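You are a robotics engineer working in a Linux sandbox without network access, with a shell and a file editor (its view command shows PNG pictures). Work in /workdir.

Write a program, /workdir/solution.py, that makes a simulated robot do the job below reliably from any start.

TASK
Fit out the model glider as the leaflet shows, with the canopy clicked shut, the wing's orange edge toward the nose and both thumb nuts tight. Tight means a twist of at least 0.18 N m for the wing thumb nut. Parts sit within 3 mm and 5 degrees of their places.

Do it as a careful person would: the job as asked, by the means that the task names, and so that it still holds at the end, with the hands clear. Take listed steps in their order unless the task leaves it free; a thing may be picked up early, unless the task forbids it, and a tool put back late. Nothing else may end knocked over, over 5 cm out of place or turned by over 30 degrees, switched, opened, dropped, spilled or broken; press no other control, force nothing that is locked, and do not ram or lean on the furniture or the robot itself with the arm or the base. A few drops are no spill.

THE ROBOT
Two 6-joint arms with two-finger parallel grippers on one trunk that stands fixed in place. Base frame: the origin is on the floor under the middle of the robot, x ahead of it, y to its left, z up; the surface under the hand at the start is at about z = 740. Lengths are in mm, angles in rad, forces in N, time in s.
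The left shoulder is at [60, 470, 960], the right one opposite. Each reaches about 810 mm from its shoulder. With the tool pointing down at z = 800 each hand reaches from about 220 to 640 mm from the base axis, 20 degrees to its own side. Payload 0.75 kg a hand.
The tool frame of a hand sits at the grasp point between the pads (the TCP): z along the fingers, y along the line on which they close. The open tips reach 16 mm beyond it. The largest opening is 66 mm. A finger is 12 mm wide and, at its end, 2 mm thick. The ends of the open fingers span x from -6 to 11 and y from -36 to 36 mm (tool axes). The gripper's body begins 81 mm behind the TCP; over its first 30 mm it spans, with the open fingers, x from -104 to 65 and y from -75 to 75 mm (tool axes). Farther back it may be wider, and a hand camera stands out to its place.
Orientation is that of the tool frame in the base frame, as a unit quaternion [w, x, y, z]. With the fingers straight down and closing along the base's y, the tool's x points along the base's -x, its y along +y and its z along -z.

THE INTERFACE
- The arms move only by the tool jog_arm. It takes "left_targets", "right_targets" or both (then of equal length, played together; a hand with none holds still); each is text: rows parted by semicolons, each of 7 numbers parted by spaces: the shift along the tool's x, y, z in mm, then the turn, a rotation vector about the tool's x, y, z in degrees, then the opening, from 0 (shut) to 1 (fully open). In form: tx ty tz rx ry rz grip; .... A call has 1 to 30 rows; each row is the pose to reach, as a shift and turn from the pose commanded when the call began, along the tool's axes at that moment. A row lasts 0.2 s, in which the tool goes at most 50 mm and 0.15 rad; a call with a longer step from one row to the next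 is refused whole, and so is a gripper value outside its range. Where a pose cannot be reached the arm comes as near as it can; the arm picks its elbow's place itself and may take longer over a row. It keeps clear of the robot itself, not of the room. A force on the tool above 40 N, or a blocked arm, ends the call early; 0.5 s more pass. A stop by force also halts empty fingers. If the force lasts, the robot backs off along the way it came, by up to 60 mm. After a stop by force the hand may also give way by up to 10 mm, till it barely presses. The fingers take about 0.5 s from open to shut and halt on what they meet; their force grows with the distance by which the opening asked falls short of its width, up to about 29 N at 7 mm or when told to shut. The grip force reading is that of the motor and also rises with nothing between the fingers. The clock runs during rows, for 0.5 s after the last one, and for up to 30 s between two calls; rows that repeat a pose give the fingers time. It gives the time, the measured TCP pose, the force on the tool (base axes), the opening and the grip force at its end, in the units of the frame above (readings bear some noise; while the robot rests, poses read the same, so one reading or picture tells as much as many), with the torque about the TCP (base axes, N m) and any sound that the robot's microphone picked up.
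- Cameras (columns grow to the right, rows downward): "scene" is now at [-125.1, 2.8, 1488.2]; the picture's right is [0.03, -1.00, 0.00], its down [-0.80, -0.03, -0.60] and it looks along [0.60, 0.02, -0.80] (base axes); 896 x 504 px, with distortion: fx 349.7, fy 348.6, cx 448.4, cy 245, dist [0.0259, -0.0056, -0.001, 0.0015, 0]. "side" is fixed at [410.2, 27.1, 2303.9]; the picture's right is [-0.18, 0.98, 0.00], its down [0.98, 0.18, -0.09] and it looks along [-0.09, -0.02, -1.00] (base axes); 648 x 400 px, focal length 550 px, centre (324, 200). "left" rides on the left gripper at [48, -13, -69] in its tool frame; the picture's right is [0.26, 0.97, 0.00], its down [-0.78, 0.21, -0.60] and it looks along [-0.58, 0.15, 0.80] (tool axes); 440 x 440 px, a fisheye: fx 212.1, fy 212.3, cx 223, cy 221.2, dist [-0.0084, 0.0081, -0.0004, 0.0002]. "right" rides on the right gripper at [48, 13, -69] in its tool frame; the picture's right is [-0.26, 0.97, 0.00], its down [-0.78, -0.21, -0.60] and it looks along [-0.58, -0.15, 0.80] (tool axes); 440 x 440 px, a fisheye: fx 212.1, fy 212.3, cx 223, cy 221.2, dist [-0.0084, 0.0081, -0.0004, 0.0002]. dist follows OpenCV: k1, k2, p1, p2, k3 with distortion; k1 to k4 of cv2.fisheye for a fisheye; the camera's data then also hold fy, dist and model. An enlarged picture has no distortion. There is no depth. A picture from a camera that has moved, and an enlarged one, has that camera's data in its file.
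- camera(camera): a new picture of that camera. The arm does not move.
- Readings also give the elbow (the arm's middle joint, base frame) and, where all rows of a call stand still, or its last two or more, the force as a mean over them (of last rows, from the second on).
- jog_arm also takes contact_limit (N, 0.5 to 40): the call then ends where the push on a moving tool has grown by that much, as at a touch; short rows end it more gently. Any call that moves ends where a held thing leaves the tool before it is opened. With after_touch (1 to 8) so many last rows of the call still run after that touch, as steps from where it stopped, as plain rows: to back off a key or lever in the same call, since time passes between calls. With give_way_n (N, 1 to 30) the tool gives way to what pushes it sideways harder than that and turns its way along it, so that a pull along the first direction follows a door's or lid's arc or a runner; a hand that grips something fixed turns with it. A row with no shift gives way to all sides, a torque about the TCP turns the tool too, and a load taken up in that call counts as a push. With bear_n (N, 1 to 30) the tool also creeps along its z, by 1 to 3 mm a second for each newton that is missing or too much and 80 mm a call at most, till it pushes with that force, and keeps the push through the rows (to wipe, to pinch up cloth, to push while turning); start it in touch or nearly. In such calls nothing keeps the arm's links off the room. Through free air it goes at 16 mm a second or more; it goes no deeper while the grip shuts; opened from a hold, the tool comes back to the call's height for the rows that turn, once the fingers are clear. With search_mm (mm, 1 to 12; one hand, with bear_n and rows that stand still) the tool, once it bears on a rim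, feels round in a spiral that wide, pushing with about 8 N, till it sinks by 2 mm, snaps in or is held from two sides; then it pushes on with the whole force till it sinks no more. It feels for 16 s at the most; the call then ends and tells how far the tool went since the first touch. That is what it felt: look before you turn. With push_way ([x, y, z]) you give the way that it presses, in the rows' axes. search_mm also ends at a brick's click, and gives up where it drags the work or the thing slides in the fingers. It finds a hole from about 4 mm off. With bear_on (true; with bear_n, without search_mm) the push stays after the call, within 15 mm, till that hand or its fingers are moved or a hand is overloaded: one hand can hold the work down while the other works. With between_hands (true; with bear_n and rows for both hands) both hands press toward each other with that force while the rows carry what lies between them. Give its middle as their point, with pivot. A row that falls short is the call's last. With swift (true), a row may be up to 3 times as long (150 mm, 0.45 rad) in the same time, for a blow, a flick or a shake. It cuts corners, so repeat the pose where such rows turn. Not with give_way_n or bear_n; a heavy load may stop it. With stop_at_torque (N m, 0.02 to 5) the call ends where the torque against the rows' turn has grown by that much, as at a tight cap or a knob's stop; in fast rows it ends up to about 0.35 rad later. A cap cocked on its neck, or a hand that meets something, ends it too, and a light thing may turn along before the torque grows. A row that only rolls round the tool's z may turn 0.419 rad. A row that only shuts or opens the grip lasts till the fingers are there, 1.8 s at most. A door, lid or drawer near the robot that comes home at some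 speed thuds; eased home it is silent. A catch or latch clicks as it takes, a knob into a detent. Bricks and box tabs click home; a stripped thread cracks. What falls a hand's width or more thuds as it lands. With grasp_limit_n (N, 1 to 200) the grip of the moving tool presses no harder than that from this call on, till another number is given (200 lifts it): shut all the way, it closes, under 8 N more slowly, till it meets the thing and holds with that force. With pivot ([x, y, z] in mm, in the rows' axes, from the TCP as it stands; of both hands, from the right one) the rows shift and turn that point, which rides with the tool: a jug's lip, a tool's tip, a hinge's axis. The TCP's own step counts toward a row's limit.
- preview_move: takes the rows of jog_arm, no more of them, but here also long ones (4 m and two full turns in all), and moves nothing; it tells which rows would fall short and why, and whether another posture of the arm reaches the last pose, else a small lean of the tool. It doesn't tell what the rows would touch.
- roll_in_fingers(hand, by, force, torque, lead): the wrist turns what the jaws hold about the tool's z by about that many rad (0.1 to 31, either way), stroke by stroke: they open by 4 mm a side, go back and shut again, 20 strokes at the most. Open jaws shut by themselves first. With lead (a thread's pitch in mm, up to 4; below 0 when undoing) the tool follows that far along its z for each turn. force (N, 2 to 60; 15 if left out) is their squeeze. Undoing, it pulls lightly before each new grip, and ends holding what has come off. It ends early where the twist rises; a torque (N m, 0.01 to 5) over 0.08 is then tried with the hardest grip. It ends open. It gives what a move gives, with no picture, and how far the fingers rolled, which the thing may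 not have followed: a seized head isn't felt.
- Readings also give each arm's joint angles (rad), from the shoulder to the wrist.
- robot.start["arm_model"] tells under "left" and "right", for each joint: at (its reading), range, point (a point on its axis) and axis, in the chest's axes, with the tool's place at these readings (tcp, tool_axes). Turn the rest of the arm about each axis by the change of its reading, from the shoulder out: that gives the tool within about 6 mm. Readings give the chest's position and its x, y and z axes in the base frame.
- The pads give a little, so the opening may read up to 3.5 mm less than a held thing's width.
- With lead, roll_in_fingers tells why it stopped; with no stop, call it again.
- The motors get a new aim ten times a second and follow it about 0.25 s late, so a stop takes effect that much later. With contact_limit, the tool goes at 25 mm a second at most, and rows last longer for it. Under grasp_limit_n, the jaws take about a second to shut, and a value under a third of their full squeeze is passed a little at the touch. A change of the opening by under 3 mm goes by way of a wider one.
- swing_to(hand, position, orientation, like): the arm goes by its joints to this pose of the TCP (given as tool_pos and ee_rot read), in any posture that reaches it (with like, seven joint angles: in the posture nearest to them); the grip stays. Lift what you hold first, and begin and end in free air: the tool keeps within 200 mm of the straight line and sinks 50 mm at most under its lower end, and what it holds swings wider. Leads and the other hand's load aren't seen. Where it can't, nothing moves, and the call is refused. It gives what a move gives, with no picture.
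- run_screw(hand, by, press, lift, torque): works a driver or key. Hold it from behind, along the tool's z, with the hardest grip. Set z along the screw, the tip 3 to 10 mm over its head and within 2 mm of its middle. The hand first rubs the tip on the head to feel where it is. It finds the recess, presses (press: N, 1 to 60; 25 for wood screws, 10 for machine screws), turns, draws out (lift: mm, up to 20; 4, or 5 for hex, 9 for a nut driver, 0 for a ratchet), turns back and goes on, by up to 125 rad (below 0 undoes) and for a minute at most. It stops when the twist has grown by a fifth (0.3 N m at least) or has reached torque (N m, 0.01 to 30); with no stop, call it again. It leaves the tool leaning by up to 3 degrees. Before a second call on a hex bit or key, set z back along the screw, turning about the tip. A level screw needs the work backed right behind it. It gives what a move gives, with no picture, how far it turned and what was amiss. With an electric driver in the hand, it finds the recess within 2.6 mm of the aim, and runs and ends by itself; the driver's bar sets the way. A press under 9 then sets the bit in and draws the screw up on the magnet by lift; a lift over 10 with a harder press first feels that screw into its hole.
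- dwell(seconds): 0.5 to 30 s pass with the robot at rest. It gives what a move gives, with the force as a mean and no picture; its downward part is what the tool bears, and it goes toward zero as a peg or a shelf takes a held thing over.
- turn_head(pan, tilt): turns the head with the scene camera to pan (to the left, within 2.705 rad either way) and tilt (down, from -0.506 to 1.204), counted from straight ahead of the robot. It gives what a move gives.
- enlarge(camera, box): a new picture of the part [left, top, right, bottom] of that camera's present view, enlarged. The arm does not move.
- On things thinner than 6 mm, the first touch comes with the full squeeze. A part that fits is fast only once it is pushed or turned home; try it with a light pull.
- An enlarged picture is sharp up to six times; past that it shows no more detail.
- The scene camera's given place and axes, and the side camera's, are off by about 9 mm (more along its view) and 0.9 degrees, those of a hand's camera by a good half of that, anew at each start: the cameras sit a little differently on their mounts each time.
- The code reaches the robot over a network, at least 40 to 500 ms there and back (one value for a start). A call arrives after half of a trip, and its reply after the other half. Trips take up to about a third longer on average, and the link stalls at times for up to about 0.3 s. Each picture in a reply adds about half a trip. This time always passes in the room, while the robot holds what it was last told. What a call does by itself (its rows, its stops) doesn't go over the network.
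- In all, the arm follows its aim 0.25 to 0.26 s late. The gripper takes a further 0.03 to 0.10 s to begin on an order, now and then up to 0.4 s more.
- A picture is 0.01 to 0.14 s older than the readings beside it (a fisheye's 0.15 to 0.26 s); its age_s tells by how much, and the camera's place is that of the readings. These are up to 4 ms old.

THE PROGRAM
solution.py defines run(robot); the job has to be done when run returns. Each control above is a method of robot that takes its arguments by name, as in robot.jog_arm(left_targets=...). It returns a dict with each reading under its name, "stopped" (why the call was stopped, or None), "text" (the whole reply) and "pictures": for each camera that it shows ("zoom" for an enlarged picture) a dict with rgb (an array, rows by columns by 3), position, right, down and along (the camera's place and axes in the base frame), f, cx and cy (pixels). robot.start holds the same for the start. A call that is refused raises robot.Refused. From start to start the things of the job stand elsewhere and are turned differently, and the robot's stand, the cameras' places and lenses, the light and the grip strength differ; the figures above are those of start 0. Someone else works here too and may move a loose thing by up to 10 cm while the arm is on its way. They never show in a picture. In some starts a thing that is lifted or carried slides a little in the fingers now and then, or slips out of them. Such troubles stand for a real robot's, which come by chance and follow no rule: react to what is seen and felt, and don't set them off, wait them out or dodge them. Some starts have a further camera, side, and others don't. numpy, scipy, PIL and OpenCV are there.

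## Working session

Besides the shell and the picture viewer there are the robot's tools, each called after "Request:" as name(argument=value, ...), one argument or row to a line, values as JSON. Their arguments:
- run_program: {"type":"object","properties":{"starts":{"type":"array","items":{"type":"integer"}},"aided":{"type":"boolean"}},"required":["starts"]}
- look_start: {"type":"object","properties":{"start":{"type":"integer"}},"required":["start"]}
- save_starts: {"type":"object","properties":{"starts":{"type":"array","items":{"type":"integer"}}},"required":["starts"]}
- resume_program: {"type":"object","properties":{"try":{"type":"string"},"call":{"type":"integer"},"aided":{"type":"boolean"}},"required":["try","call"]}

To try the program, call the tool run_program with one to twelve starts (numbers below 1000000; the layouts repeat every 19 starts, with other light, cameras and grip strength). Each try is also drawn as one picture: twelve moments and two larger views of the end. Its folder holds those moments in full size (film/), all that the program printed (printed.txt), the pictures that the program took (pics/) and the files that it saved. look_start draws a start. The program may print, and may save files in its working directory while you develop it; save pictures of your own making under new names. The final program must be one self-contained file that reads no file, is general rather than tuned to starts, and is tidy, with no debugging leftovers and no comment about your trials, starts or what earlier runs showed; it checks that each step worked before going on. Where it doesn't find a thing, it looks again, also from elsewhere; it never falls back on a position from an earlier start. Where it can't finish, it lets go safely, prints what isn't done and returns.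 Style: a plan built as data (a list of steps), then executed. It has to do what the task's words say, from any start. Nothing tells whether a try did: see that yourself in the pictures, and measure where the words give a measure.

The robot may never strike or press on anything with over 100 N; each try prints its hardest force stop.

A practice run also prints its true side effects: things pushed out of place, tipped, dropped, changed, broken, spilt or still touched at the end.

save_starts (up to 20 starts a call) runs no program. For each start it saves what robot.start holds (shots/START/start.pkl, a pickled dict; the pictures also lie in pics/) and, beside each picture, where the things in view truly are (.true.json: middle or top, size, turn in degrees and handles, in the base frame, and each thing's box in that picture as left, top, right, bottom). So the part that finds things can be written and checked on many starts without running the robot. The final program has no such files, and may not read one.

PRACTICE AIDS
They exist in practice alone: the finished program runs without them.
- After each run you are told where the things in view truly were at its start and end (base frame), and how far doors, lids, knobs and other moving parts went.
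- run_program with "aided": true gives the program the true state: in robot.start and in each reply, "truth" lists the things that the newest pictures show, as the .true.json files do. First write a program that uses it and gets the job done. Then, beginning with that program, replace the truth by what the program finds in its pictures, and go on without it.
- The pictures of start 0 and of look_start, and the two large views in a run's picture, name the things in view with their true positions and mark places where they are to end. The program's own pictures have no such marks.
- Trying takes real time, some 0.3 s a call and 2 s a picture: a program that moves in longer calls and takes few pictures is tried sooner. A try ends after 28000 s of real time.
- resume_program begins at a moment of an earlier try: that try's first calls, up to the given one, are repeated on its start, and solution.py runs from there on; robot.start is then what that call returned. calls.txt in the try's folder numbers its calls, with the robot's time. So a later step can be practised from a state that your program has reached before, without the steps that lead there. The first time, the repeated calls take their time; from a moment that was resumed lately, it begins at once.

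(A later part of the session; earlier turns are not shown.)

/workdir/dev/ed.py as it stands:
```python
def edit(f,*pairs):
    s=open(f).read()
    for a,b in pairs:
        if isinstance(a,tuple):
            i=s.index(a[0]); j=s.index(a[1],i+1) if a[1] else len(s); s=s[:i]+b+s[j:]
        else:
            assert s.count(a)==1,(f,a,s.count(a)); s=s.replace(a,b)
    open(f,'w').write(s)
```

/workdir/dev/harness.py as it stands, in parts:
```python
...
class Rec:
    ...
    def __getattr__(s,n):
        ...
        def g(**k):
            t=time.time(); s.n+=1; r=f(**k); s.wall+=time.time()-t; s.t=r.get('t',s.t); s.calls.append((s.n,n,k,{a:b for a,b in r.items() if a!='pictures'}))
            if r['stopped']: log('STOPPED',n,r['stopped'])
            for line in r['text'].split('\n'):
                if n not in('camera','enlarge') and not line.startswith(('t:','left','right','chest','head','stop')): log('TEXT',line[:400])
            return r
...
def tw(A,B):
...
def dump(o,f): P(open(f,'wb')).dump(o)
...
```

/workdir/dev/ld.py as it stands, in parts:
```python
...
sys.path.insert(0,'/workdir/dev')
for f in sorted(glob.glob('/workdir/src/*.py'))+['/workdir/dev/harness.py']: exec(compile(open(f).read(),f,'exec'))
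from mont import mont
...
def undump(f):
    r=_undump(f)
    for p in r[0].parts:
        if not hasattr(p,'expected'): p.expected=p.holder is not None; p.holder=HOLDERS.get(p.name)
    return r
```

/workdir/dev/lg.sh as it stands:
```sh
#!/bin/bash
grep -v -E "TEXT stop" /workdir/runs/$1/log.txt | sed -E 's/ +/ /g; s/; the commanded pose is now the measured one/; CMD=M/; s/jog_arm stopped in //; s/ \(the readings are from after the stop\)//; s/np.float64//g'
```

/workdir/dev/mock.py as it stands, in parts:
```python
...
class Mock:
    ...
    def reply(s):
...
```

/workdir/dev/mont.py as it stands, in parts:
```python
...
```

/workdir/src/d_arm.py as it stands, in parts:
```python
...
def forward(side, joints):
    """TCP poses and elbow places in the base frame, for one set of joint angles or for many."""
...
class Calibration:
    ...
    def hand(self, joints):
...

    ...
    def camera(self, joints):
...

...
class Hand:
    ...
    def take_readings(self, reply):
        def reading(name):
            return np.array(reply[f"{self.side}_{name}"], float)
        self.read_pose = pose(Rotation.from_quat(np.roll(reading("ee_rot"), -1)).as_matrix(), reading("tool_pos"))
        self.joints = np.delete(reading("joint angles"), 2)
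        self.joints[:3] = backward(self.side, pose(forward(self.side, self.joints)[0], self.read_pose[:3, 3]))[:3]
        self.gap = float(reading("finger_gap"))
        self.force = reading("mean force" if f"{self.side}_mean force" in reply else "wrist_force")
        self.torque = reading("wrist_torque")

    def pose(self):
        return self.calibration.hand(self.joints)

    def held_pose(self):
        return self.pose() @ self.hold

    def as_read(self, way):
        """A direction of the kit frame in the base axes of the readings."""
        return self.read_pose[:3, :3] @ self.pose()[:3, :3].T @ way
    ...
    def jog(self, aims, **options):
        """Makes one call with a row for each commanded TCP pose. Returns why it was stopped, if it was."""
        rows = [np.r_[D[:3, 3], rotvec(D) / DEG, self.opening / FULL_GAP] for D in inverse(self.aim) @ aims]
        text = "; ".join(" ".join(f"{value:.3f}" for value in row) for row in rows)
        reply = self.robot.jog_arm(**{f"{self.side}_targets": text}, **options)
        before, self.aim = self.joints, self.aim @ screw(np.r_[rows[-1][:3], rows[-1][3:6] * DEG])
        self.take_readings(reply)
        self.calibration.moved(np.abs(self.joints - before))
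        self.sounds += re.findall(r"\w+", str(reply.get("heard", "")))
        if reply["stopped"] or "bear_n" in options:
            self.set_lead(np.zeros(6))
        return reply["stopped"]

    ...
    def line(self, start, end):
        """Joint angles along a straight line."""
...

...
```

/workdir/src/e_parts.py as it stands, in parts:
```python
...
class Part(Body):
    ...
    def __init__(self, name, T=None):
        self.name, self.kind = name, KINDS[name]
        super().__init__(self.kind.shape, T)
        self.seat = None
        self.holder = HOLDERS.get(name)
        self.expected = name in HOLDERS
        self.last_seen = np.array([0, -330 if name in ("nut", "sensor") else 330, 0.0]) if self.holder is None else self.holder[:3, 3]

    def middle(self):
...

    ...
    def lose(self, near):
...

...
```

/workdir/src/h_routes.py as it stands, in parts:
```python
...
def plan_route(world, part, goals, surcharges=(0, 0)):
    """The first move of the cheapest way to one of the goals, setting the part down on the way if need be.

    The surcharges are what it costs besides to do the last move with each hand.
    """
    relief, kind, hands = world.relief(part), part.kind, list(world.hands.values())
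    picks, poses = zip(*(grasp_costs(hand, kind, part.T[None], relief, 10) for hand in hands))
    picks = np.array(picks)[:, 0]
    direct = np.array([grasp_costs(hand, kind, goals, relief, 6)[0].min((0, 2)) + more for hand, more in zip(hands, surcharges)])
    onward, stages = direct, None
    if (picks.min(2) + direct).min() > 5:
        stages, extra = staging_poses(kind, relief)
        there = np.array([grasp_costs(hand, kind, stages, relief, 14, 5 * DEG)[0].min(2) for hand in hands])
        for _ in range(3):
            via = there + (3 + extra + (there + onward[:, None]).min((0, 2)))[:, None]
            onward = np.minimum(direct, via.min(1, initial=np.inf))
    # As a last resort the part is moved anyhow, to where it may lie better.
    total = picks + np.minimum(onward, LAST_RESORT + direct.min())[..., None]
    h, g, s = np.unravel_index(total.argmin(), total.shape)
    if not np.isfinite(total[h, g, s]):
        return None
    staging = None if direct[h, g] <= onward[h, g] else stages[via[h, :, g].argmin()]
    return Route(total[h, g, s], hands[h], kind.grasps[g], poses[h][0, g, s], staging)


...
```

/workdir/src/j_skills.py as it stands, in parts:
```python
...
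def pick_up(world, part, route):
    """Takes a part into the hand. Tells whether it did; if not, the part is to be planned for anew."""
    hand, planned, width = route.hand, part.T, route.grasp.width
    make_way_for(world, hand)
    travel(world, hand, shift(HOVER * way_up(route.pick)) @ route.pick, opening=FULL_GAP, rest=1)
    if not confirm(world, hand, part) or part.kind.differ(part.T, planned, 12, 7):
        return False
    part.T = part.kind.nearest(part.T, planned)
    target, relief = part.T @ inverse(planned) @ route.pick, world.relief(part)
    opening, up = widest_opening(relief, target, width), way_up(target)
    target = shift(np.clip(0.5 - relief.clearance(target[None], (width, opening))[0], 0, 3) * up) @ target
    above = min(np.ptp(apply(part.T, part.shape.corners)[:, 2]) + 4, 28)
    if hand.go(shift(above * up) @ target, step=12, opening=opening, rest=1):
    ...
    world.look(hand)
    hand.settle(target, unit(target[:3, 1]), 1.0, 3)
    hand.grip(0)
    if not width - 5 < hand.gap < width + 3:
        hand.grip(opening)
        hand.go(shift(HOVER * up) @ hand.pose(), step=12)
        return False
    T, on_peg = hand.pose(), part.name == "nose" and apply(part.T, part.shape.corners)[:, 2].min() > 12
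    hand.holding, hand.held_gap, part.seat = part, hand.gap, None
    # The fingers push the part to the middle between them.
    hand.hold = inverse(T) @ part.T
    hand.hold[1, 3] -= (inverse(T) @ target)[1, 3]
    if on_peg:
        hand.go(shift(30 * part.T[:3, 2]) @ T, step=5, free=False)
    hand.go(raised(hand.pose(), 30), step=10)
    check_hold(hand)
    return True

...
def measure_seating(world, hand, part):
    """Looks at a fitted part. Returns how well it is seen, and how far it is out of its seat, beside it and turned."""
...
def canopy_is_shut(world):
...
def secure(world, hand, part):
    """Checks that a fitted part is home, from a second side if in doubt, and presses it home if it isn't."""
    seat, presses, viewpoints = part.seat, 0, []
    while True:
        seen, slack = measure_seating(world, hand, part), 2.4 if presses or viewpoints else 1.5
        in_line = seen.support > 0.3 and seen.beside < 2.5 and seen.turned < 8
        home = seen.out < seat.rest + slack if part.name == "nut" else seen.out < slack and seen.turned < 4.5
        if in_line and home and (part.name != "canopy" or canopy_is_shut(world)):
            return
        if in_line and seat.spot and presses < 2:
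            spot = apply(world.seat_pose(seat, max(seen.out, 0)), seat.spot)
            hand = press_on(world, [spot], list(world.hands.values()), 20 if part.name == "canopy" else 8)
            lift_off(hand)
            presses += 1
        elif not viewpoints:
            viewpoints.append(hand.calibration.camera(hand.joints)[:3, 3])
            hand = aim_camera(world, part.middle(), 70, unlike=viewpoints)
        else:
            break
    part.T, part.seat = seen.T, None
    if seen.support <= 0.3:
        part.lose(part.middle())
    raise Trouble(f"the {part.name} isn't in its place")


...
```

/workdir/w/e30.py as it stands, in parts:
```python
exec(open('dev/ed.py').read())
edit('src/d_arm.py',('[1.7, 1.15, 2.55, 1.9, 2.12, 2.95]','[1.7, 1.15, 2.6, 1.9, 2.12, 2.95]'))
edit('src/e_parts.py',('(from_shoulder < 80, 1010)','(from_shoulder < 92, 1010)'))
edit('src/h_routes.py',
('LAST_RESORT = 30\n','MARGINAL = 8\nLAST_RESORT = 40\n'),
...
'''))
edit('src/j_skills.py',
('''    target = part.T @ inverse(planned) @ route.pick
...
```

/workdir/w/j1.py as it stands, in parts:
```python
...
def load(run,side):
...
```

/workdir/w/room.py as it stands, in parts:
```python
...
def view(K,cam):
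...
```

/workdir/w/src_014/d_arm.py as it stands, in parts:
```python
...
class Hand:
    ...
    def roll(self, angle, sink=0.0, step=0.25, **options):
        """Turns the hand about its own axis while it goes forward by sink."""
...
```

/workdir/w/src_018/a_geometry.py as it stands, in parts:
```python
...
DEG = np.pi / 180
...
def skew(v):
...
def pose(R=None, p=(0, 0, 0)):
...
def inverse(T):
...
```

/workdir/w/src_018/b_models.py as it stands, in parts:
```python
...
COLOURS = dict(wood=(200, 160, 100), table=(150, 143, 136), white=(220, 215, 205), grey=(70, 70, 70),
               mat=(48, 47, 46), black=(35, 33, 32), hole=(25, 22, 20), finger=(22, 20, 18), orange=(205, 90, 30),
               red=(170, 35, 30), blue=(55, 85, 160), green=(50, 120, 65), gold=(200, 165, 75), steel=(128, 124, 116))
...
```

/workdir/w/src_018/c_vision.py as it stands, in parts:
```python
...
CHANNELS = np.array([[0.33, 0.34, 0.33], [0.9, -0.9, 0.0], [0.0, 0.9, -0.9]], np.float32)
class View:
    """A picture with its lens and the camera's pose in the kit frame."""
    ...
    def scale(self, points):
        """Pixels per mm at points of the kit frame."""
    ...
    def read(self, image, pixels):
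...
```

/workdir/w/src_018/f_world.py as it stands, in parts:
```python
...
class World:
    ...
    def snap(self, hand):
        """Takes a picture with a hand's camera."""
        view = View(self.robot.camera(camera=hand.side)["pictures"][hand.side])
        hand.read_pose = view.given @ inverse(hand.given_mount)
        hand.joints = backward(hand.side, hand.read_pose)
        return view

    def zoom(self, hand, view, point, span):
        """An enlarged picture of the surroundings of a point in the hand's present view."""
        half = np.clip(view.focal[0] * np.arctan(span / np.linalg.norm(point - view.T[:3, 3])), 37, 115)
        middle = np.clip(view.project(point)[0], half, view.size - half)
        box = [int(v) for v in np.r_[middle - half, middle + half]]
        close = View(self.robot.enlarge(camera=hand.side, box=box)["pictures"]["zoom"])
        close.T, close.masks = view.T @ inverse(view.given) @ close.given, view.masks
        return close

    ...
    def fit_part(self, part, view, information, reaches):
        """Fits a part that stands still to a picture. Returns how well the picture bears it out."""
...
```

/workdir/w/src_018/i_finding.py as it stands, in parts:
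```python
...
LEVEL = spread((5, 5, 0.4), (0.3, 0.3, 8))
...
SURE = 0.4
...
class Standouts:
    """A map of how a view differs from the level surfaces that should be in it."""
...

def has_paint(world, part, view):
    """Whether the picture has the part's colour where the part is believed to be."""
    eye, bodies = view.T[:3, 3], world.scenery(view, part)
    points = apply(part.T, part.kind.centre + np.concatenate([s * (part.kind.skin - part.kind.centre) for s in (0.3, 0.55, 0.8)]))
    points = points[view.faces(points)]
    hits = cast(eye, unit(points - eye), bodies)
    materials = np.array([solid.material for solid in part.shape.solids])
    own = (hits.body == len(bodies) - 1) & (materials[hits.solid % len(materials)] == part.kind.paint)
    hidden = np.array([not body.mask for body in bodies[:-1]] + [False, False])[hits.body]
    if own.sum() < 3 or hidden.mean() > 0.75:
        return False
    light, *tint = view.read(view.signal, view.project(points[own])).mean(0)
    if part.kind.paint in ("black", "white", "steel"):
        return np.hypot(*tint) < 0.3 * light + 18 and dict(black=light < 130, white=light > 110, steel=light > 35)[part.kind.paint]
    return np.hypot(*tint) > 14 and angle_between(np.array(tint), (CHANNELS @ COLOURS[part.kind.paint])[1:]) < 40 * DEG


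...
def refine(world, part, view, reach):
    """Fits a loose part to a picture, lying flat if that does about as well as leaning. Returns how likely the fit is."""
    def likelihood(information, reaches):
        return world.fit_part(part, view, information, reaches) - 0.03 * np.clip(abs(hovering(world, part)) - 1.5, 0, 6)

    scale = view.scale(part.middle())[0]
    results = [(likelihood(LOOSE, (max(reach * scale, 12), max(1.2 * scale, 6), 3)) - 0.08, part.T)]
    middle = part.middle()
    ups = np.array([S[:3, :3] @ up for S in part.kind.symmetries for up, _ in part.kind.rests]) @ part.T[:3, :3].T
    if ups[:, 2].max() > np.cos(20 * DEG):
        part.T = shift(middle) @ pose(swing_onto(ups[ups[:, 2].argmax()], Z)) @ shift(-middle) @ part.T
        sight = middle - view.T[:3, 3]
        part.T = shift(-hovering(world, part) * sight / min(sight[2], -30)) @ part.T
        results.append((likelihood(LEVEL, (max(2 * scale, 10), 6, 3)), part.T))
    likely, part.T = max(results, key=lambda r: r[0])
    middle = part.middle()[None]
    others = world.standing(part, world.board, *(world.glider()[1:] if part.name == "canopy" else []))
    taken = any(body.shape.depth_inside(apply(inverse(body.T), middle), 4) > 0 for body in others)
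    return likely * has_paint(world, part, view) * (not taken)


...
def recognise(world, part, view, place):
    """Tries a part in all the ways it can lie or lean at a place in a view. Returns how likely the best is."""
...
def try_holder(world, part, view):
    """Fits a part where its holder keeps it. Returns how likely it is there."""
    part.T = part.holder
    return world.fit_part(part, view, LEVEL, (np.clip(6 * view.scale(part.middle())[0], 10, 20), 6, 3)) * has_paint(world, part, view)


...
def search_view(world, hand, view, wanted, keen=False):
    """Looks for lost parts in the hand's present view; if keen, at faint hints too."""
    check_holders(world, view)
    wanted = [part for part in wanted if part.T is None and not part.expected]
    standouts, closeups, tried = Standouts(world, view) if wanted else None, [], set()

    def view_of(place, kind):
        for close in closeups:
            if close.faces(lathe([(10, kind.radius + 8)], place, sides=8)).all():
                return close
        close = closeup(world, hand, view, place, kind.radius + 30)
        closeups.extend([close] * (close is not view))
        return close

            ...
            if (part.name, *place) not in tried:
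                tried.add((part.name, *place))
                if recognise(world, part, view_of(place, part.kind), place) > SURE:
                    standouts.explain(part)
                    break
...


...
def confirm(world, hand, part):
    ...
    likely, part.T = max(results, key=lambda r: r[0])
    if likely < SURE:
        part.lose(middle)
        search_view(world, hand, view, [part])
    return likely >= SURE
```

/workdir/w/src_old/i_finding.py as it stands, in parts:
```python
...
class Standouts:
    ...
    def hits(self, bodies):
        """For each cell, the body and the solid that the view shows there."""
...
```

```bash
cd /workdir; cat > w/x4.py <<'EOF'
exec(open('/workdir/dev/ld.py').read())
def P_(r,s): return pose(Rotation.from_quat(np.roll(r[s+'_ee_rot'],-1)).as_matrix(),r[s+'_tool_pos'])
d='runs/021_start153'; C=pickle.load(open(d+'/calls.pkl','rb')); k=0
for f in sorted(glob.glob(d+'/ck/look*.pkl')):
    n=int(f[-8:-4])
    if n<12: continue
    w,s,v=undump(f)
    a=next(c for c in C[:n][::-1] if s+'_tool_pos' in c[3]); b=next((c for c in C[n:] if s+'_tool_pos' in c[3]),None)
    if b and s+'_targets' not in b[2] and k<14:
        k+=1; print(n,s,'before->picture',tw(P_(a[3],s),w.hands[s].read_pose),'before->after',tw(P_(a[3],s),P_(b[3],s))[:3], 'mount',(inverse(P_(b[3],s))@v.given)[:3,3],w.hands[s].given_mount[:3,3])
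EOF
python3 w/x4.py; grep -n "def twist_between" -A6 src/a_geometry.py; grep -n "class View" -A22 src/c_vision.py
```

```text
220 left before->picture [-0.28 -1.25 -0.17  0.02  0.07 -0.07] before->after [-0.5  0.7 -1.7] mount [ 49.25 -13.9  -70.44] [ 47.24 -13.54 -69.2 ]
295 right before->picture [-0.09 -0.19  0.31  0.09  0.08  0.01] before->after [0.5 0.3 0.2] mount [ 49.3   12.53 -70.14] [ 48.77  13.11 -70.02]
330 right before->picture [-0.33 -0.33  0.41  0.08 -0.08  0.12] before->after [0.4 0.1 1.5] mount [ 49.34  12.83 -68.98] [ 48.77  13.11 -70.02]
345 right before->picture [-0.83  1.23 -0.07 -0.01  0.11 -0.04] before->after [-0.4  0.   0.5] mount [ 47.52  13.28 -69.55] [ 48.77  13.11 -70.02]
382 right before->picture [-0.51  1.11  0.06  0.    0.11  0.08] before->after [0.5 0.1 1.2] mount [ 47.51  13.75 -69.1 ] [ 48.77  13.11 -70.02]
745 right before->picture [ 0.7   0.66  0.63  0.   -0.03 -0.12] before->after [1.  0.6 0.3] mount [ 48.84  13.2  -70.47] [ 48.77  13.11 -70.02]
784 right before->picture [ 0.15  0.52  0.23 -0.01  0.04 -0.03] before->after [0.2 0.1 1.8] mount [ 48.53  13.62 -68.7 ] [ 48.77  13.11 -70.02]
797 right before->picture [-1.62 -0.64 -0.34 -0.14  0.01  0.06] before->after [-0.7 -0.4 -0.9] mount [ 48.82  12.   -70.64] [ 48.77  13.11 -70.02]
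835 right before->picture [-1.36 -0.45 -0.39 -0.02 -0.02 -0.05] before->after [0.2 0.3 0.9] mount [ 47.67  11.61 -69.12] [ 48.77  13.11 -70.02]
855 right before->picture [-2.2  -0.53 -0.26 -0.13  0.04  0.02] before->after [3.7 0.  8.8] mount [ 46.36   8.45 -60.11] [ 48.77  13.11 -70.02]
65:def twist_between(A, B):
66-    """The twist that nudges A onto B."""
67-    return np.r_[B[:3, 3] - A[:3, 3], rotvec(B[:3, :3] @ A[:3, :3].T)]
68-
69-
70-def raised(T, by):
71-    return shift(0, 0, by) @ T
6:class View:
7-    """A picture with its lens and the camera's pose in the kit frame."""
8-
9-    def __init__(self, picture, T=None):
10-        self.rgb = picture["rgb"]
11-        self.given = pose(Rotation.from_matrix(np.c_[picture["right"], picture["down"], picture["along"]]).as_matrix(),
12-                          picture["position"])
13-        self.T = self.given if T is None else T
14-        self.focal = np.array([picture["f"], picture.get("fy", picture["f"])], float)
15-        self.centre = np.array([picture["cx"], picture["cy"]], float) - 0.5
16-        self.model = picture.get("model")
17-        self.dist = np.array(picture.get("dist", [0] * 5), float)
18-        self.size = np.array(self.rgb.shape[1::-1])
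19-        self.signal = cv2.GaussianBlur(self.rgb.astype(np.float32) @ CHANNELS.T, (0, 0), 0.6)
20-        self.masks = []
21-
22-    def pixels(self, points):
23-        """Pixels of points that are given in the camera's frame."""
24-        k = self.dist
25-        if self.model == "fisheye":
26-            r = np.maximum(np.hypot(points[:, 0], points[:, 1]), 1e-9)
27-            t = np.arctan2(r, points[:, 2])
28-            flat = points[:, :2] * (t * np.polyval([k[3], k[2], k[1], k[0], 1], np.minimum(t * t, 2)) / r)[:, None]
```

```bash
cd /workdir; cat > w/x5.py <<'EOF'
exec(open('/workdir/dev/ld.py').read())
def P_(r,s): return pose(Rotation.from_quat(np.roll(r[s+'_ee_rot'],-1)).as_matrix(),r[s+'_tool_pos'])
out={}
for d in ['runs/021_start153','runs/021_start160','runs/021_start161','runs/021_start154']:
    C=pickle.load(open(d+'/calls.pkl','rb'))
    for f in sorted(glob.glob(d+'/ck/look*.pkl')):
        n=int(f[-8:-4])
        if n<12: continue
        w,s,v=undump(f)
        a=next(c for c in C[:n][::-1] if s+'_tool_pos' in c[3])
        out.setdefault((d[-3:],s),[]).append((n,P_(a[3],s),v.given,np.delete(a[3][s+'_joint angles'],2),w.hands[s].given_mount))
pickle.dump(out,open('w/x5.pkl','wb'))
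EOF
python3 w/x5.py; cat > w/x6.py <<'EOF'
exec(open('/workdir/dev/ld.py').read())
out=pickle.load(open('w/x5.pkl','rb'))
for k,L in out.items():
    T=np.array([l[1] for l in L]); G=np.array([l[2] for l in L]); Q=np.array([l[3] for l in L]); y=(G[:,:3,3]-T[:,:3,3]).ravel()
    A1=np.vstack(T[:,:3,:3]); A2=np.tile(np.eye(3),(len(L),1)); A3=np.vstack([-skew((t[:3,3]-(400,0,850))/1000) for t in T])
    s=''
    for A in (A1,np.c_[A1,A2],np.c_[A1,A2,A3]):
        x=np.linalg.lstsq(A,y,rcond=None)[0]; s+=' | %s rms %s'%(x.round(1),(y-A@x).reshape(-1,3).std(0).round(2))
    F=forward(k[1],Q)[0]; 
    print(k,len(L),'start mount',L[0][4][:3,3].round(1),s)
    print('     fk-reply',(F[:,:3,3]-T[:,:3,3]).mean(0),(F[:,:3,3]-T[:,:3,3]).std(0))
EOF
python3 w/x6.py
```

```text
('153', 'left') 45 start mount [ 47.2 -13.5 -69.2]  | [ 47.9 -12.6 -68.9] rms [0.24 0.23 0.2 ] | [ 47.8 -12.7 -69.4   0.7  -1.1  -0.1] rms [0.17 0.18 0.19] | [ 47.8 -12.7 -69.4   0.7  -1.1  -0.1   0.2   0.4   0.1] rms [0.17 0.18 0.19]
     fk-reply [-0.06 -0.03  0.08] [0.24 0.3  0.39]
('153', 'right') 100 start mount [ 48.8  13.1 -70. ]  | [ 47.8  12.6 -70.1] rms [0.21 0.25 0.23] | [ 47.7  12.6 -69.2  -1.1   0.3   0.8] rms [0.19 0.16 0.22] | [ 47.7  12.6 -69.3  -1.1   0.3   0.9   0.1   0.1  -0.1] rms [0.19 0.16 0.22]
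     fk-reply [0.   0.01 0.1 ] [0.28 0.33 0.36]
('160', 'left') 55 start mount [ 47.8 -11.1 -69.3]  | [ 47.6 -12.4 -69.1] rms [0.28 0.25 0.2 ] | [ 47.8 -12.7 -69.1  -0.1   1.3   0.1] rms [0.16 0.17 0.19] | [ 47.8 -12.7 -69.1  -0.1   1.3   0.1   0.1   0.2   0.2] rms [0.16 0.17 0.19]
     fk-reply [-0.01 -0.02  0.07] [0.28 0.3  0.34]
('160', 'right') 83 start mount [ 46.6  12.1 -70. ]  | [ 47.8  12.9 -70.1] rms [0.25 0.32 0.19] | [ 47.8  12.6 -69.4   0.9  -0.8   0.7] rms [0.15 0.16 0.19] | [ 47.8  12.6 -69.4   0.8  -0.8   0.7  -0.1  -0.1   0.2] rms [0.15 0.16 0.19]
     fk-reply [ 0.07 -0.01  0.08] [0.3  0.26 0.31]
('161', 'left') 62 start mount [ 47.4 -13.8 -69.3]  | [ 48.4 -12.9 -69.2] rms [0.41 0.47 0.21] | [ 47.8 -12.7 -69.1   0.3  -1.3   0.1] rms [0.19 0.19 0.18] | [ 47.8 -12.7 -69.1   0.2  -1.3   0.1  -0.1   0.1  -0.2] rms [0.19 0.19 0.18]
     fk-reply [ 0.01 -0.02 -0.  ] [0.25 0.29 0.35]
('161', 'right') 88 start mount [ 48.7  13.1 -70. ]  | [ 47.6  12.5 -70. ] rms [0.26 0.3  0.26] | [ 47.8  12.6 -69.5  -1.    0.7   0.6] rms [0.19 0.21 0.26] | [ 47.8  12.6 -69.5  -1.    0.7   0.6   0.2  -0.1  -0.1] rms [0.19 0.21 0.26]
     fk-reply [ 0.06 -0.04  0.08] [0.33 0.3  0.36]
('154', 'left') 57 start mount [ 47.1 -13.4 -69.2]  | [ 47.7 -13.  -69.3] rms [0.33 0.28 0.18] | [ 47.8 -12.6 -69.4   0.5  -0.8  -0.2] rms [0.15 0.17 0.18] | [ 47.8 -12.6 -69.5   0.5  -0.8  -0.3   0.2   0.8  -0.1] rms [0.14 0.17 0.17]
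     fk-reply [0.01 0.03 0.02] [0.35 0.29 0.3 ]
('154', 'right') 83 start mount [ 48.6  12.8 -69.7]  | [ 47.8  12.9 -69.9] rms [0.23 0.24 0.17] | [ 47.8  12.7 -69.4  -0.8   0.2   0.4] rms [0.16 0.16 0.17] | [ 47.8  12.7 -69.4  -0.8   0.2   0.4  -0.    0.3  -0.1] rms [0.15 0.16 0.17]
     fk-reply [ 0.03 -0.03  0.05] [0.3  0.24 0.31]
```

```bash
cd /workdir; cat > w/e31.py <<'EOF'
exec(open('dev/ed.py').read())
edit('src/d_arm.py',
('''        self.torque = reading("wrist_torque")
''','''        self.torque = reading("wrist_torque")
        self.sounds += re.findall(r"\\w+", str(reply.get("heard", "")))

    def come_to_rest(self):
        for _ in range(4):
            before = self.read_pose[:3, 3]
            self.take_readings(self.robot.dwell(seconds=0.5))
            if np.linalg.norm(self.read_pose[:3, 3] - before) < 2:
                break
'''),
('''        self.sounds += re.findall(r"\\w+", str(reply.get("heard", "")))
        if reply["stopped"] or''','''        if reply["stopped"] or'''))
edit('src/f_world.py',(('''        """Takes a picture with a hand's camera."""''','''    def zoom('''),'''        """Takes a picture with a hand's camera, from where the hand's readings put it."""
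        hand.come_to_rest()
        return View(self.robot.camera(camera=hand.side)["pictures"][hand.side])

'''))
edit('src/i_finding.py',
('def has_paint(world, part, view):\n    """Whether the picture has the part\'s colour where the part is believed to be."""','def has_paint(world, part, view, paint):\n    """Whether the picture has one of the part\'s colours where it is believed to be."""'),
('''    own = (hits.body == len(bodies) - 1) & (materials[hits.solid % len(materials)] == part.kind.paint)''','''    own = (hits.body == len(bodies) - 1) & (materials[hits.solid % len(materials)] == paint)'''),
('''    if part.kind.paint in ("black", "white", "steel"):''','''    if paint in ("black", "white", "steel"):'''),
('steel=light > 35)[part.kind.paint]','steel=light > 35)[paint]'),
('''(CHANNELS @ COLOURS[part.kind.paint])[1:]) < 40 * DEG
''','''(CHANNELS @ COLOURS[paint])[1:]) < 40 * DEG


def convincing(world, part, view, likely):
    """Whether a fit is good enough. A sensor that mirrors the board shows few edges, but its green band gives it away."""
    return likely > SURE or likely > SURE - 0.15 and part.name == "sensor" and has_paint(world, part, view, "green")
'''),
('likely * has_paint(world, part, view) * (not taken)','likely * has_paint(world, part, view, part.kind.paint) * (not taken)'),
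('''    return world.fit_part(part, view, LEVEL, (np.clip(6 * view.scale(part.middle())[0], 10, 20), 6, 3)) * has_paint(world, part, view)''',
'''    reach = np.clip(6 * view.scale(part.middle())[0], 10, 20)
    return world.fit_part(part, view, LEVEL, (reach, 6, 3)) * has_paint(world, part, view, part.kind.paint)'''),
('''    standouts, closeups, tried = Standouts(world, view) if wanted else None, [], set()
''','''    standouts, closeups, tried = Standouts(world, view) if wanted else None, [], set()
'''),
('''                if recognise(world, part, view_of(place, part.kind), place) > SURE:
''','''                close = view_of(place, part.kind)
                if convincing(world, part, close, recognise(world, part, close, place)):
'''),
('''    if likely < SURE:
        part.lose(middle)
        search_view(world, hand, view, [part])
    return likely >= SURE''','''    if convincing(world, part, close, likely):
        return True
    part.lose(middle)
    search_view(world, hand, view, [part])
    return False'''))
edit('src/e_parts.py',('''        self.seat = None
        self.holder''','''        self.seat = None
        self.tried = []
        self.holder'''))
edit('src/h_routes.py',('''    picks = np.array(picks)[:, 0]
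''','''    picks = np.array(picks)[:, 0]
    # A way of picking that fails again and again gives way to others.
    for T in part.tried[1:]:
        picks += 2 * np.exp(-(((np.array(poses)[:, 0] - T) / (0.5, 0.5, 0.5, 20)) ** 2).sum((-1, -2)))
'''))
edit('src/j_skills.py',('''    hand, planned, width = route.hand, part.T, route.grasp.width
''','''    hand, planned, width = route.hand, part.T, route.grasp.width
    part.tried.append(route.pick)
'''),
('''    hand.holding, hand.held_gap, part.seat = part, hand.gap, None
''','''    hand.holding, hand.held_gap, part.seat, part.tried = part, hand.gap, None, []
'''))
edit('dev/ld.py',("        if not hasattr(p,'expected')","        if not hasattr(p,'tried'): p.tried=[]\n        if not hasattr(p,'expected')"))
edit('dev/harness.py',("if n not in('camera','enlarge') and","if n not in('camera','enlarge') and not line.startswith('rested') and"))
EOF
python3 w/e31.py; cat runs/021_start153/pics/$(ls runs/021_start153/pics | grep right.json | sort -n | awk -F_ '$1>900 && $1<925' | tail -2 | head -1) | head -c 700; echo; grep -h -o '"age_s": [0-9.]*' runs/021_start153/pics/9[012]*_right.json | tr '\n' ' '
cat > w/x7.py <<'EOF'
exec(open('/workdir/dev/ld.py').read())
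n=g=0; L=[]
for f in sorted(glob.glob('runs/021_start169/ck/rec_sensor*.pkl'))[:14]+sorted(glob.glob('runs/021_start15*/ck/rec_sensor*.pkl'))+sorted(glob.glob('runs/018_start59/ck/rec_sensor*.pkl')):
    w,p,v,pl=undump(f); l=recognise(w,p,v,pl); L.append('%.2f%s'%(l,'G' if has_paint(w,p,v,'green') else '-'))
print(*L)
EOF
python3 w/x7.py
```

```text
{"position": [511.0, -130.9, 1036.4], "right": [0.7275, -0.6861, -0.004], "down": [-0.5771, -0.6149, 0.5375], "along": [-0.3712, -0.3886, -0.8432], "f": 212.1, "cx": 223.0, "cy": 221.2, "fy": 212.3, "dist": [-0.0084, 0.0081, -0.0004, 0.0002], "model": "fisheye", "age_s": 0.21}
"age_s": 0.213 "age_s": 0.203 "age_s": 0.202 "age_s": 0.206 "age_s": 0.199 "age_s": 0.21 "age_s": 0.184 0.50G 0.44G 0.44G 0.43G 0.36G 0.37G 0.37G 0.42G 0.37G 0.39G 0.38G 0.06- 0.43G 0.37G 0.58- 0.52G 0.53G 0.55G 0.62- 0.60G 0.58G 0.57G 0.49- 0.49G 0.51- 0.50G 0.65G 0.52- 0.61- 0.53G 0.11- 0.64G 0.09- 0.29- 0.55G 0.57G 0.54G
```

```bash
cd /workdir; for r in runs/021_start*; do echo ${r#runs/} $(dev/lg.sh ${r#runs/} | grep -E "measure_seating nose" | sed -E 's/\[[0-9]+ ([0-9]+)\].*sup ([0-9.]+) out ([-0-9.]+) beside ([0-9.]+) turned ([0-9.]+)/t\1:\3,\4,\5/'); done; cat w/v3.py
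```

```text
021_start153 t372:0.1,0.1,0.5 t1531:0.6,0.3,0.5
021_start154 t344:0.2,0.3,0.6 t1390:0.3,0.3,0.9
021_start155 t420:1.1,0.3,2.2 t1573:2.1,0.5,1.5 t1578:2.0,0.3,0.4
021_start157 t354:0.3,0.2,0.8 t1577:1.4,0.6,0.9
021_start160 t304:0.3,0.2,0.2 t1402:-0.5,0.9,0.2
021_start161 t335:0.4,0.3,0.4 t1592:-0.1,0.3,0.1
021_start163 t317:0.3,0.2,0.3 t1351:1.4,0.3,1.7
021_start165 t316:0.2,0.3,0.3 t1494:-0.0,0.3,0.1
021_start166 t422:0.3,0.2,0.4 t1768:2.6,0.5,2.1 t1772:2.7,1.4,1.5 t1871:0.3,0.1,0.4 t1878:0.8,0.3,1.7
021_start167 t406:0.3,0.2,0.5 t1401:1.3,0.3,0.5
021_start169 t316:0.2,0.2,0.3
021_start170 t299:0.0,0.3,0.5 t1379:0.2,0.3,0.2
exec(open('/workdir/dev/ld.py').read())
import re
for run in sys.argv[1:]:
    L=open(f'runs/{run}/log.txt').read(); n0=int(re.search(r'\[(\d+) \d+\] ===== see that the canopy is still',L)[1])
    out=[]; last=-99
    for f in sorted(glob.glob(f'runs/{run}/ck/seen*.pkl')):
        n=int(f[-8:-4])
        if n<n0 or n<last+12: continue
        w,side,view,z=undump(f); p=[p for p in w.parts if p.name=='nose'][0]
        if not p.seat: continue
        e=Edges(view,p,w.scenery(view,p))
        d=np.linalg.norm(view.T[:3,3]-p.middle())
        if len(e.matches())<25 or d>300: continue
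        home=p.T; axes=w.seat_pose(p.seat); res=[]
        for o in (0,4):
            p.T=shift(o*axes[:3,2])@home; s=w.fit_part(p,view,spread((.3,.3,3),(1,1,1),axes),(6,3)); res.append((s,(p.T[:3,3]-home[:3,3])@axes[:3,2]))
        s,o=max(res); last=n; out.append('%d%s:%.1f(%.2f,%d)'%(n,side[0],o,s,d))
    print(run,' '.join(out),flush=True)
```

```bash
cd /workdir; export OMP_NUM_THREADS=1; (python3 w/v3.py 021_start163 021_start166 > w/a.txt & python3 w/v3.py 021_start155 021_start167 > w/b.txt; wait); cat w/a.txt w/b.txt; for r in 163 166 155 167; do dev/lg.sh 021_start$r | grep -E "=====|press_on|slide_glider" | awk '/see that the canopy/{f=1} f' | sed -E 's/ [0-9]+\] /] /; s/===== //; s/ z \[.*//' | cut -c1-40 | tr '\n' ';'; echo; done; cat runs/021_start*/log.txt | grep measure_seating | awk '{n=$4; o=$8; if(n!="nut"){a[n]=a[n]" "o}} END{for(k in a) print k,a[k]}'
```

```text
021_start163 282l:0.2(0.88,172) 326l:0.1(0.90,168) 699l:0.7(0.81,194) 804l:2.0(0.80,169)
021_start166 259l:0.3(0.91,161) 306l:0.3(0.90,160) 421l:0.3(0.86,158) 763r:0.6(0.82,296) 776r:0.5(0.69,291) 794r:0.8(0.64,289) 860l:0.5(0.18,178) 875l:0.0(0.13,247) 937l:0.2(0.90,133)
021_start155 276l:0.3(0.78,189) 392r:0.6(0.81,199) 706r:0.2(0.75,298) 792r:0.3(0.85,193) 804l:2.3(0.75,148)
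021_start167 300l:0.3(0.91,171) 734l:0.3(0.89,187) 834l:0.1(0.88,157)
[244] see that the canopy is still shut;[244] make room for tail and wing;[266] put the tailplane on its pins;[289] press_on left [14.3 95.3 110.2];[311] push the fin on;[333] press_on left [13.3 94.4 109.8];[355] put the wing on its studs;[382] bring the far wing within reach;[382] put the far thumb nut on;[417] tighten the far thumb nut;[532] put the near thumb nut on;[570] tighten the near thumb nut;[683] bring the wingtips within reach;[683] put the far wingtip sensor in;[704] press_on left [15.8 95.2 112];[733] put the near wingtip sensor in;[780] press_on left [15.8 97 112.5];[801] put the glider back where it stood;[801] see that all has stayed in place;[821] take the hands clear;
[244] see that the canopy is still shut;[244] make room for tail and wing;[244] put the tailplane on its pins;[265] press_on left [17.3 87.7 110.2];[291] push the fin on;[313] press_on left [17 88.1 110];[339] put the wing on its studs;[393] bring the far wing within reach;[435] slide_glider [8.8 1.3 0 0 0 1.1];[435] put the far thumb nut on;[473] tighten the far thumb nut;[589] put the near thumb nut on;[637] tighten the near thumb nut;[751] bring the wingtips within reach;[751] put the far wingtip sensor in;[772] press_on left [0.3 -45.2 112];[807] put the near wingtip sensor in;[833] press_on left [1.8 -53.9 112.8];[857] put the glider back where it stood;[875] slide_glider [-9.5 -3.8 0 0 0 -0.1;[875] see that all has stayed in place;[911] press_on right [3.8 -9.3 87.5];[960] take the hands clear;
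[261] see that the canopy is still shut;[261] make room for tail and wing;[261] put the tailplane on its pins;[284] press_on left [25.6 87 111.3];[307] push the fin on;[327] press_on left [24.7 87.2 111.6];[351] put the wing on its studs;[389] bring the far wing within reach;[403] slide_glider [7 0.8 0 0 0 -0.9];[403] put the far thumb nut on;[436] tighten the far thumb nut;[551] put the near thumb nut on;[585] tighten the near thumb nut;[695] bring the wingtips within reach;[695] put the far wingtip sensor in;[716] press_on left [-7.6 45.9 112.4];[737] put the near wingtip sensor in;[762] press_on left [-6.6 42.7 112.8];[789] put the glider back where it stood;[801] slide_glider [2.7 -8.7 0 0 0 -1.4];[801] see that all has stayed in place;[821] take the hands clear;
[284] see that the canopy is still shut;[284] make room for tail and wing;[284] put the tailplane on its pins;[307] press_on left [14.9 92 110.4];[329] push the fin on;[350] press_on left [12.2 90.8 111.4];[373] put the wing on its studs;[407] bring the far wing within reach;[407] put the far thumb nut on;[441] tighten the far thumb nut;[557] put the near thumb nut on;[613] tighten the near thumb nut;[719] bring the wingtips within reach;[719] put the far wingtip sensor in;[740] press_on left [-1.7 59.3 111.8];[764] put the near wingtip sensor in;[785] press_on left [1.8 60.2 111.5];[814] put the glider back where it stood;[831] slide_glider [1 3 0 0 0 0.6];[831] see that all has stayed in place;[848] take the hands clear;
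battery  -0.1 0.1 1.6 0.1 0.3 0.3 1.4 1.3 0.7 3.8 0.7 1.3 -0.3 0.3 0.9
ballast  -0.2 0.7 0.1 0.5 1.3 0.7 0.1 0.4 0.2 -0.2 -2.1 0.5 0.1
tailplane  0.1 0.4 0.1 0.3 0.2 0.5 0.4 0.4 0.2 0.3 0.2 0.3
logger  -0.1 1.4 2.5 1.0 -0.1 1.7 1.1 1.0 2.4 1.2 1.5 0.7 0.9 0.2 0.4 0.9
nose  0.1 0.6 0.2 0.3 1.1 2.1 2.0 0.3 1.4 0.3 -0.5 0.4 -0.1 0.3 1.4 0.2 -0.0 0.3 2.6 2.7 0.3 0.8 0.3 1.3 0.2 0.0 0.2
wing  -0.3 0.1 0.0 -0.5 -0.2 0.4 0.0 0.2 -0.3 -1.0 -0.2 0.4
sensor  0.5 2.2 0.4 1.3 0.8 -0.7 1.1 -0.9 2.6 -0.9 1.2 1.3 0.1 -1.2 1.3 0.3 1.8 0.3 2.4 -0.2 1.4 1.5 0.2 1.7 -1.4 2.1 -0.5 1.0 0.1 2.1 1.0 1.2 1.4 0.5 3.8 -0.8 2.9 -0.1 0.4 -0.2 0.6 1.9 0.3 1.1 0.1 2.6 0.3 0.9 1.3 1.1 -2.0 2.2 1.4 1.8 1.1 1.7 -1.1 0.6 1.0
canopy  0.1 -1.2 -0.4 -0.5 -0.3 -2.0 0.1 -0.1 0.2 -0.5 -0.2 -1.6 -0.4 -0.5 -0.4 0.1 0.1 -1.6 0.1 0.4 -0.1 -0.2 -0.5
fin  -0.3 0.2 -0.2 0.9 -0.7 -0.3 0.1 0.1 -0.2 0.4 0.7 0.3 -0.3 1.2 -0.1 1.6 -0.3 0.3 0.1 -0.2 0.8 0.0 -0.2 0.6
```

```bash
cd /workdir; cat > w/e32.py <<'EOF'
exec(open('dev/ed.py').read())
edit('src/j_skills.py',
('''    seat, presses, viewpoints = part.seat, 0, []
    while True:
        seen, slack = measure_seating(world, hand, part), 2.4 if presses or viewpoints else 1.5
        in_line = seen.support > 0.3 and seen.beside < 2.5 and seen.turned < 8
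        home = seen.out < seat.rest + slack if part.name == "nut" else seen.out < slack and seen.turned < 4.5
        if in_line and home and (part.name != "canopy" or canopy_is_shut(world)):
            return
''','''    seat, presses, viewpoints, outs = part.seat, 0, [], []
    while True:
        seen, slack = measure_seating(world, hand, part), 1.9 if presses or viewpoints else 1.5
        in_line = seen.support > 0.3 and seen.beside < 2.5 and seen.turned < 8
        if in_line:
            outs.append(seen.out)
            home = np.mean(outs) < seat.rest + slack + 0.5 if part.name == "nut" else np.mean(outs) < slack and seen.turned < 4.5
            if home and (part.name != "canopy" or canopy_is_shut(world)):
                return
'''),
('''            presses += 1
''','''            presses, outs = presses + 1, []
'''))
EOF
python3 w/e32.py; python3 dev/build.py dev/harness.py dev/wrap.py dev/full.py; export OMP_NUM_THREADS=1; (timeout 100 python3 dev/mock.py 4 2>&1 | tail -5; grep -E "TROUBLE|=====|DEVERR|Error" /tmp/mock_start4/log.txt | tail -30)
```

```text
[0 0] ===== find the kit
[14 12] ===== see where the parts lie
[33 23] ===== put the ballast in its pocket
```

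```bash
cd /workdir; tail -12 /tmp/mock_start4/log.txt | cut -c1-170; uptime; ps aux --sort=-%cpu | head -4 | cut -c1-150
```

```text
[155 158] look [0 2 -18.8] rot [-0.2 -0.6 0] F [0 0 0]
[156 161] back_off [1.5 -0.9 23.8] rot [-0.9 -1.1 -0.1] F [0 0 0]
[158 164] creep l [1.5 1.6 6.5 -0.3 -1.1 0.5] [0 0 0]
[161 164] see l d [0 0 0 0 0 0] fus [0 -0.1 0] sup 0.57 hold [0.2 -0.2 -0.2 0 1.2 -0.2] 0.74
[161 164] look [1.9 -2.6 18.3] rot [-0.3 0.1 0.4] F [0 0 0]
[162 167] creep l [-0.8 4.5 -10.4 0.8 1.6 0.2] [0 0 0]
[163 169] creep l [1.1 1.5 6.1 -1.3 0.9 -0.1] [0 0 0]
[164 171] creep l [-2.3 3 -10.1 0.2 1 -0.3] [0 0 0]
[165 173] creep l [1.6 1.9 6.2 -1.6 -0.2 -0.1] [0 0 0]
[165 173] line_up [1.9 -2.5 16.2] rot [-1.6 -0.2 -0.1] F [0 0 0]
[166 177] creep l [-0.2 5.6 -10.1 -0.4 1.1 -0.2] [0 0 0]
[166 177] try_mouth [-0.2 1.5 -7.1] rot [-0.4 1.1 -0.2] F [0 0 0]
 07:44:50 up 13:41,  0 users,  load average: 0.73, 0.55, 0.48
USER       PID %CPU %MEM    VSZ   RSS TTY      STAT START   TIME COMMAND
root      8961  0.7  0.0      0     0 ?        I    01:48   2:50 [kdamond.0]
root         1  0.5  0.3  68036 15360 ?        S<Ll Dec23   4:55 /process_api --firecracker-init --addr 0.0.0.0:2024 --max-ws-buffer-size 32768 --bloc
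```

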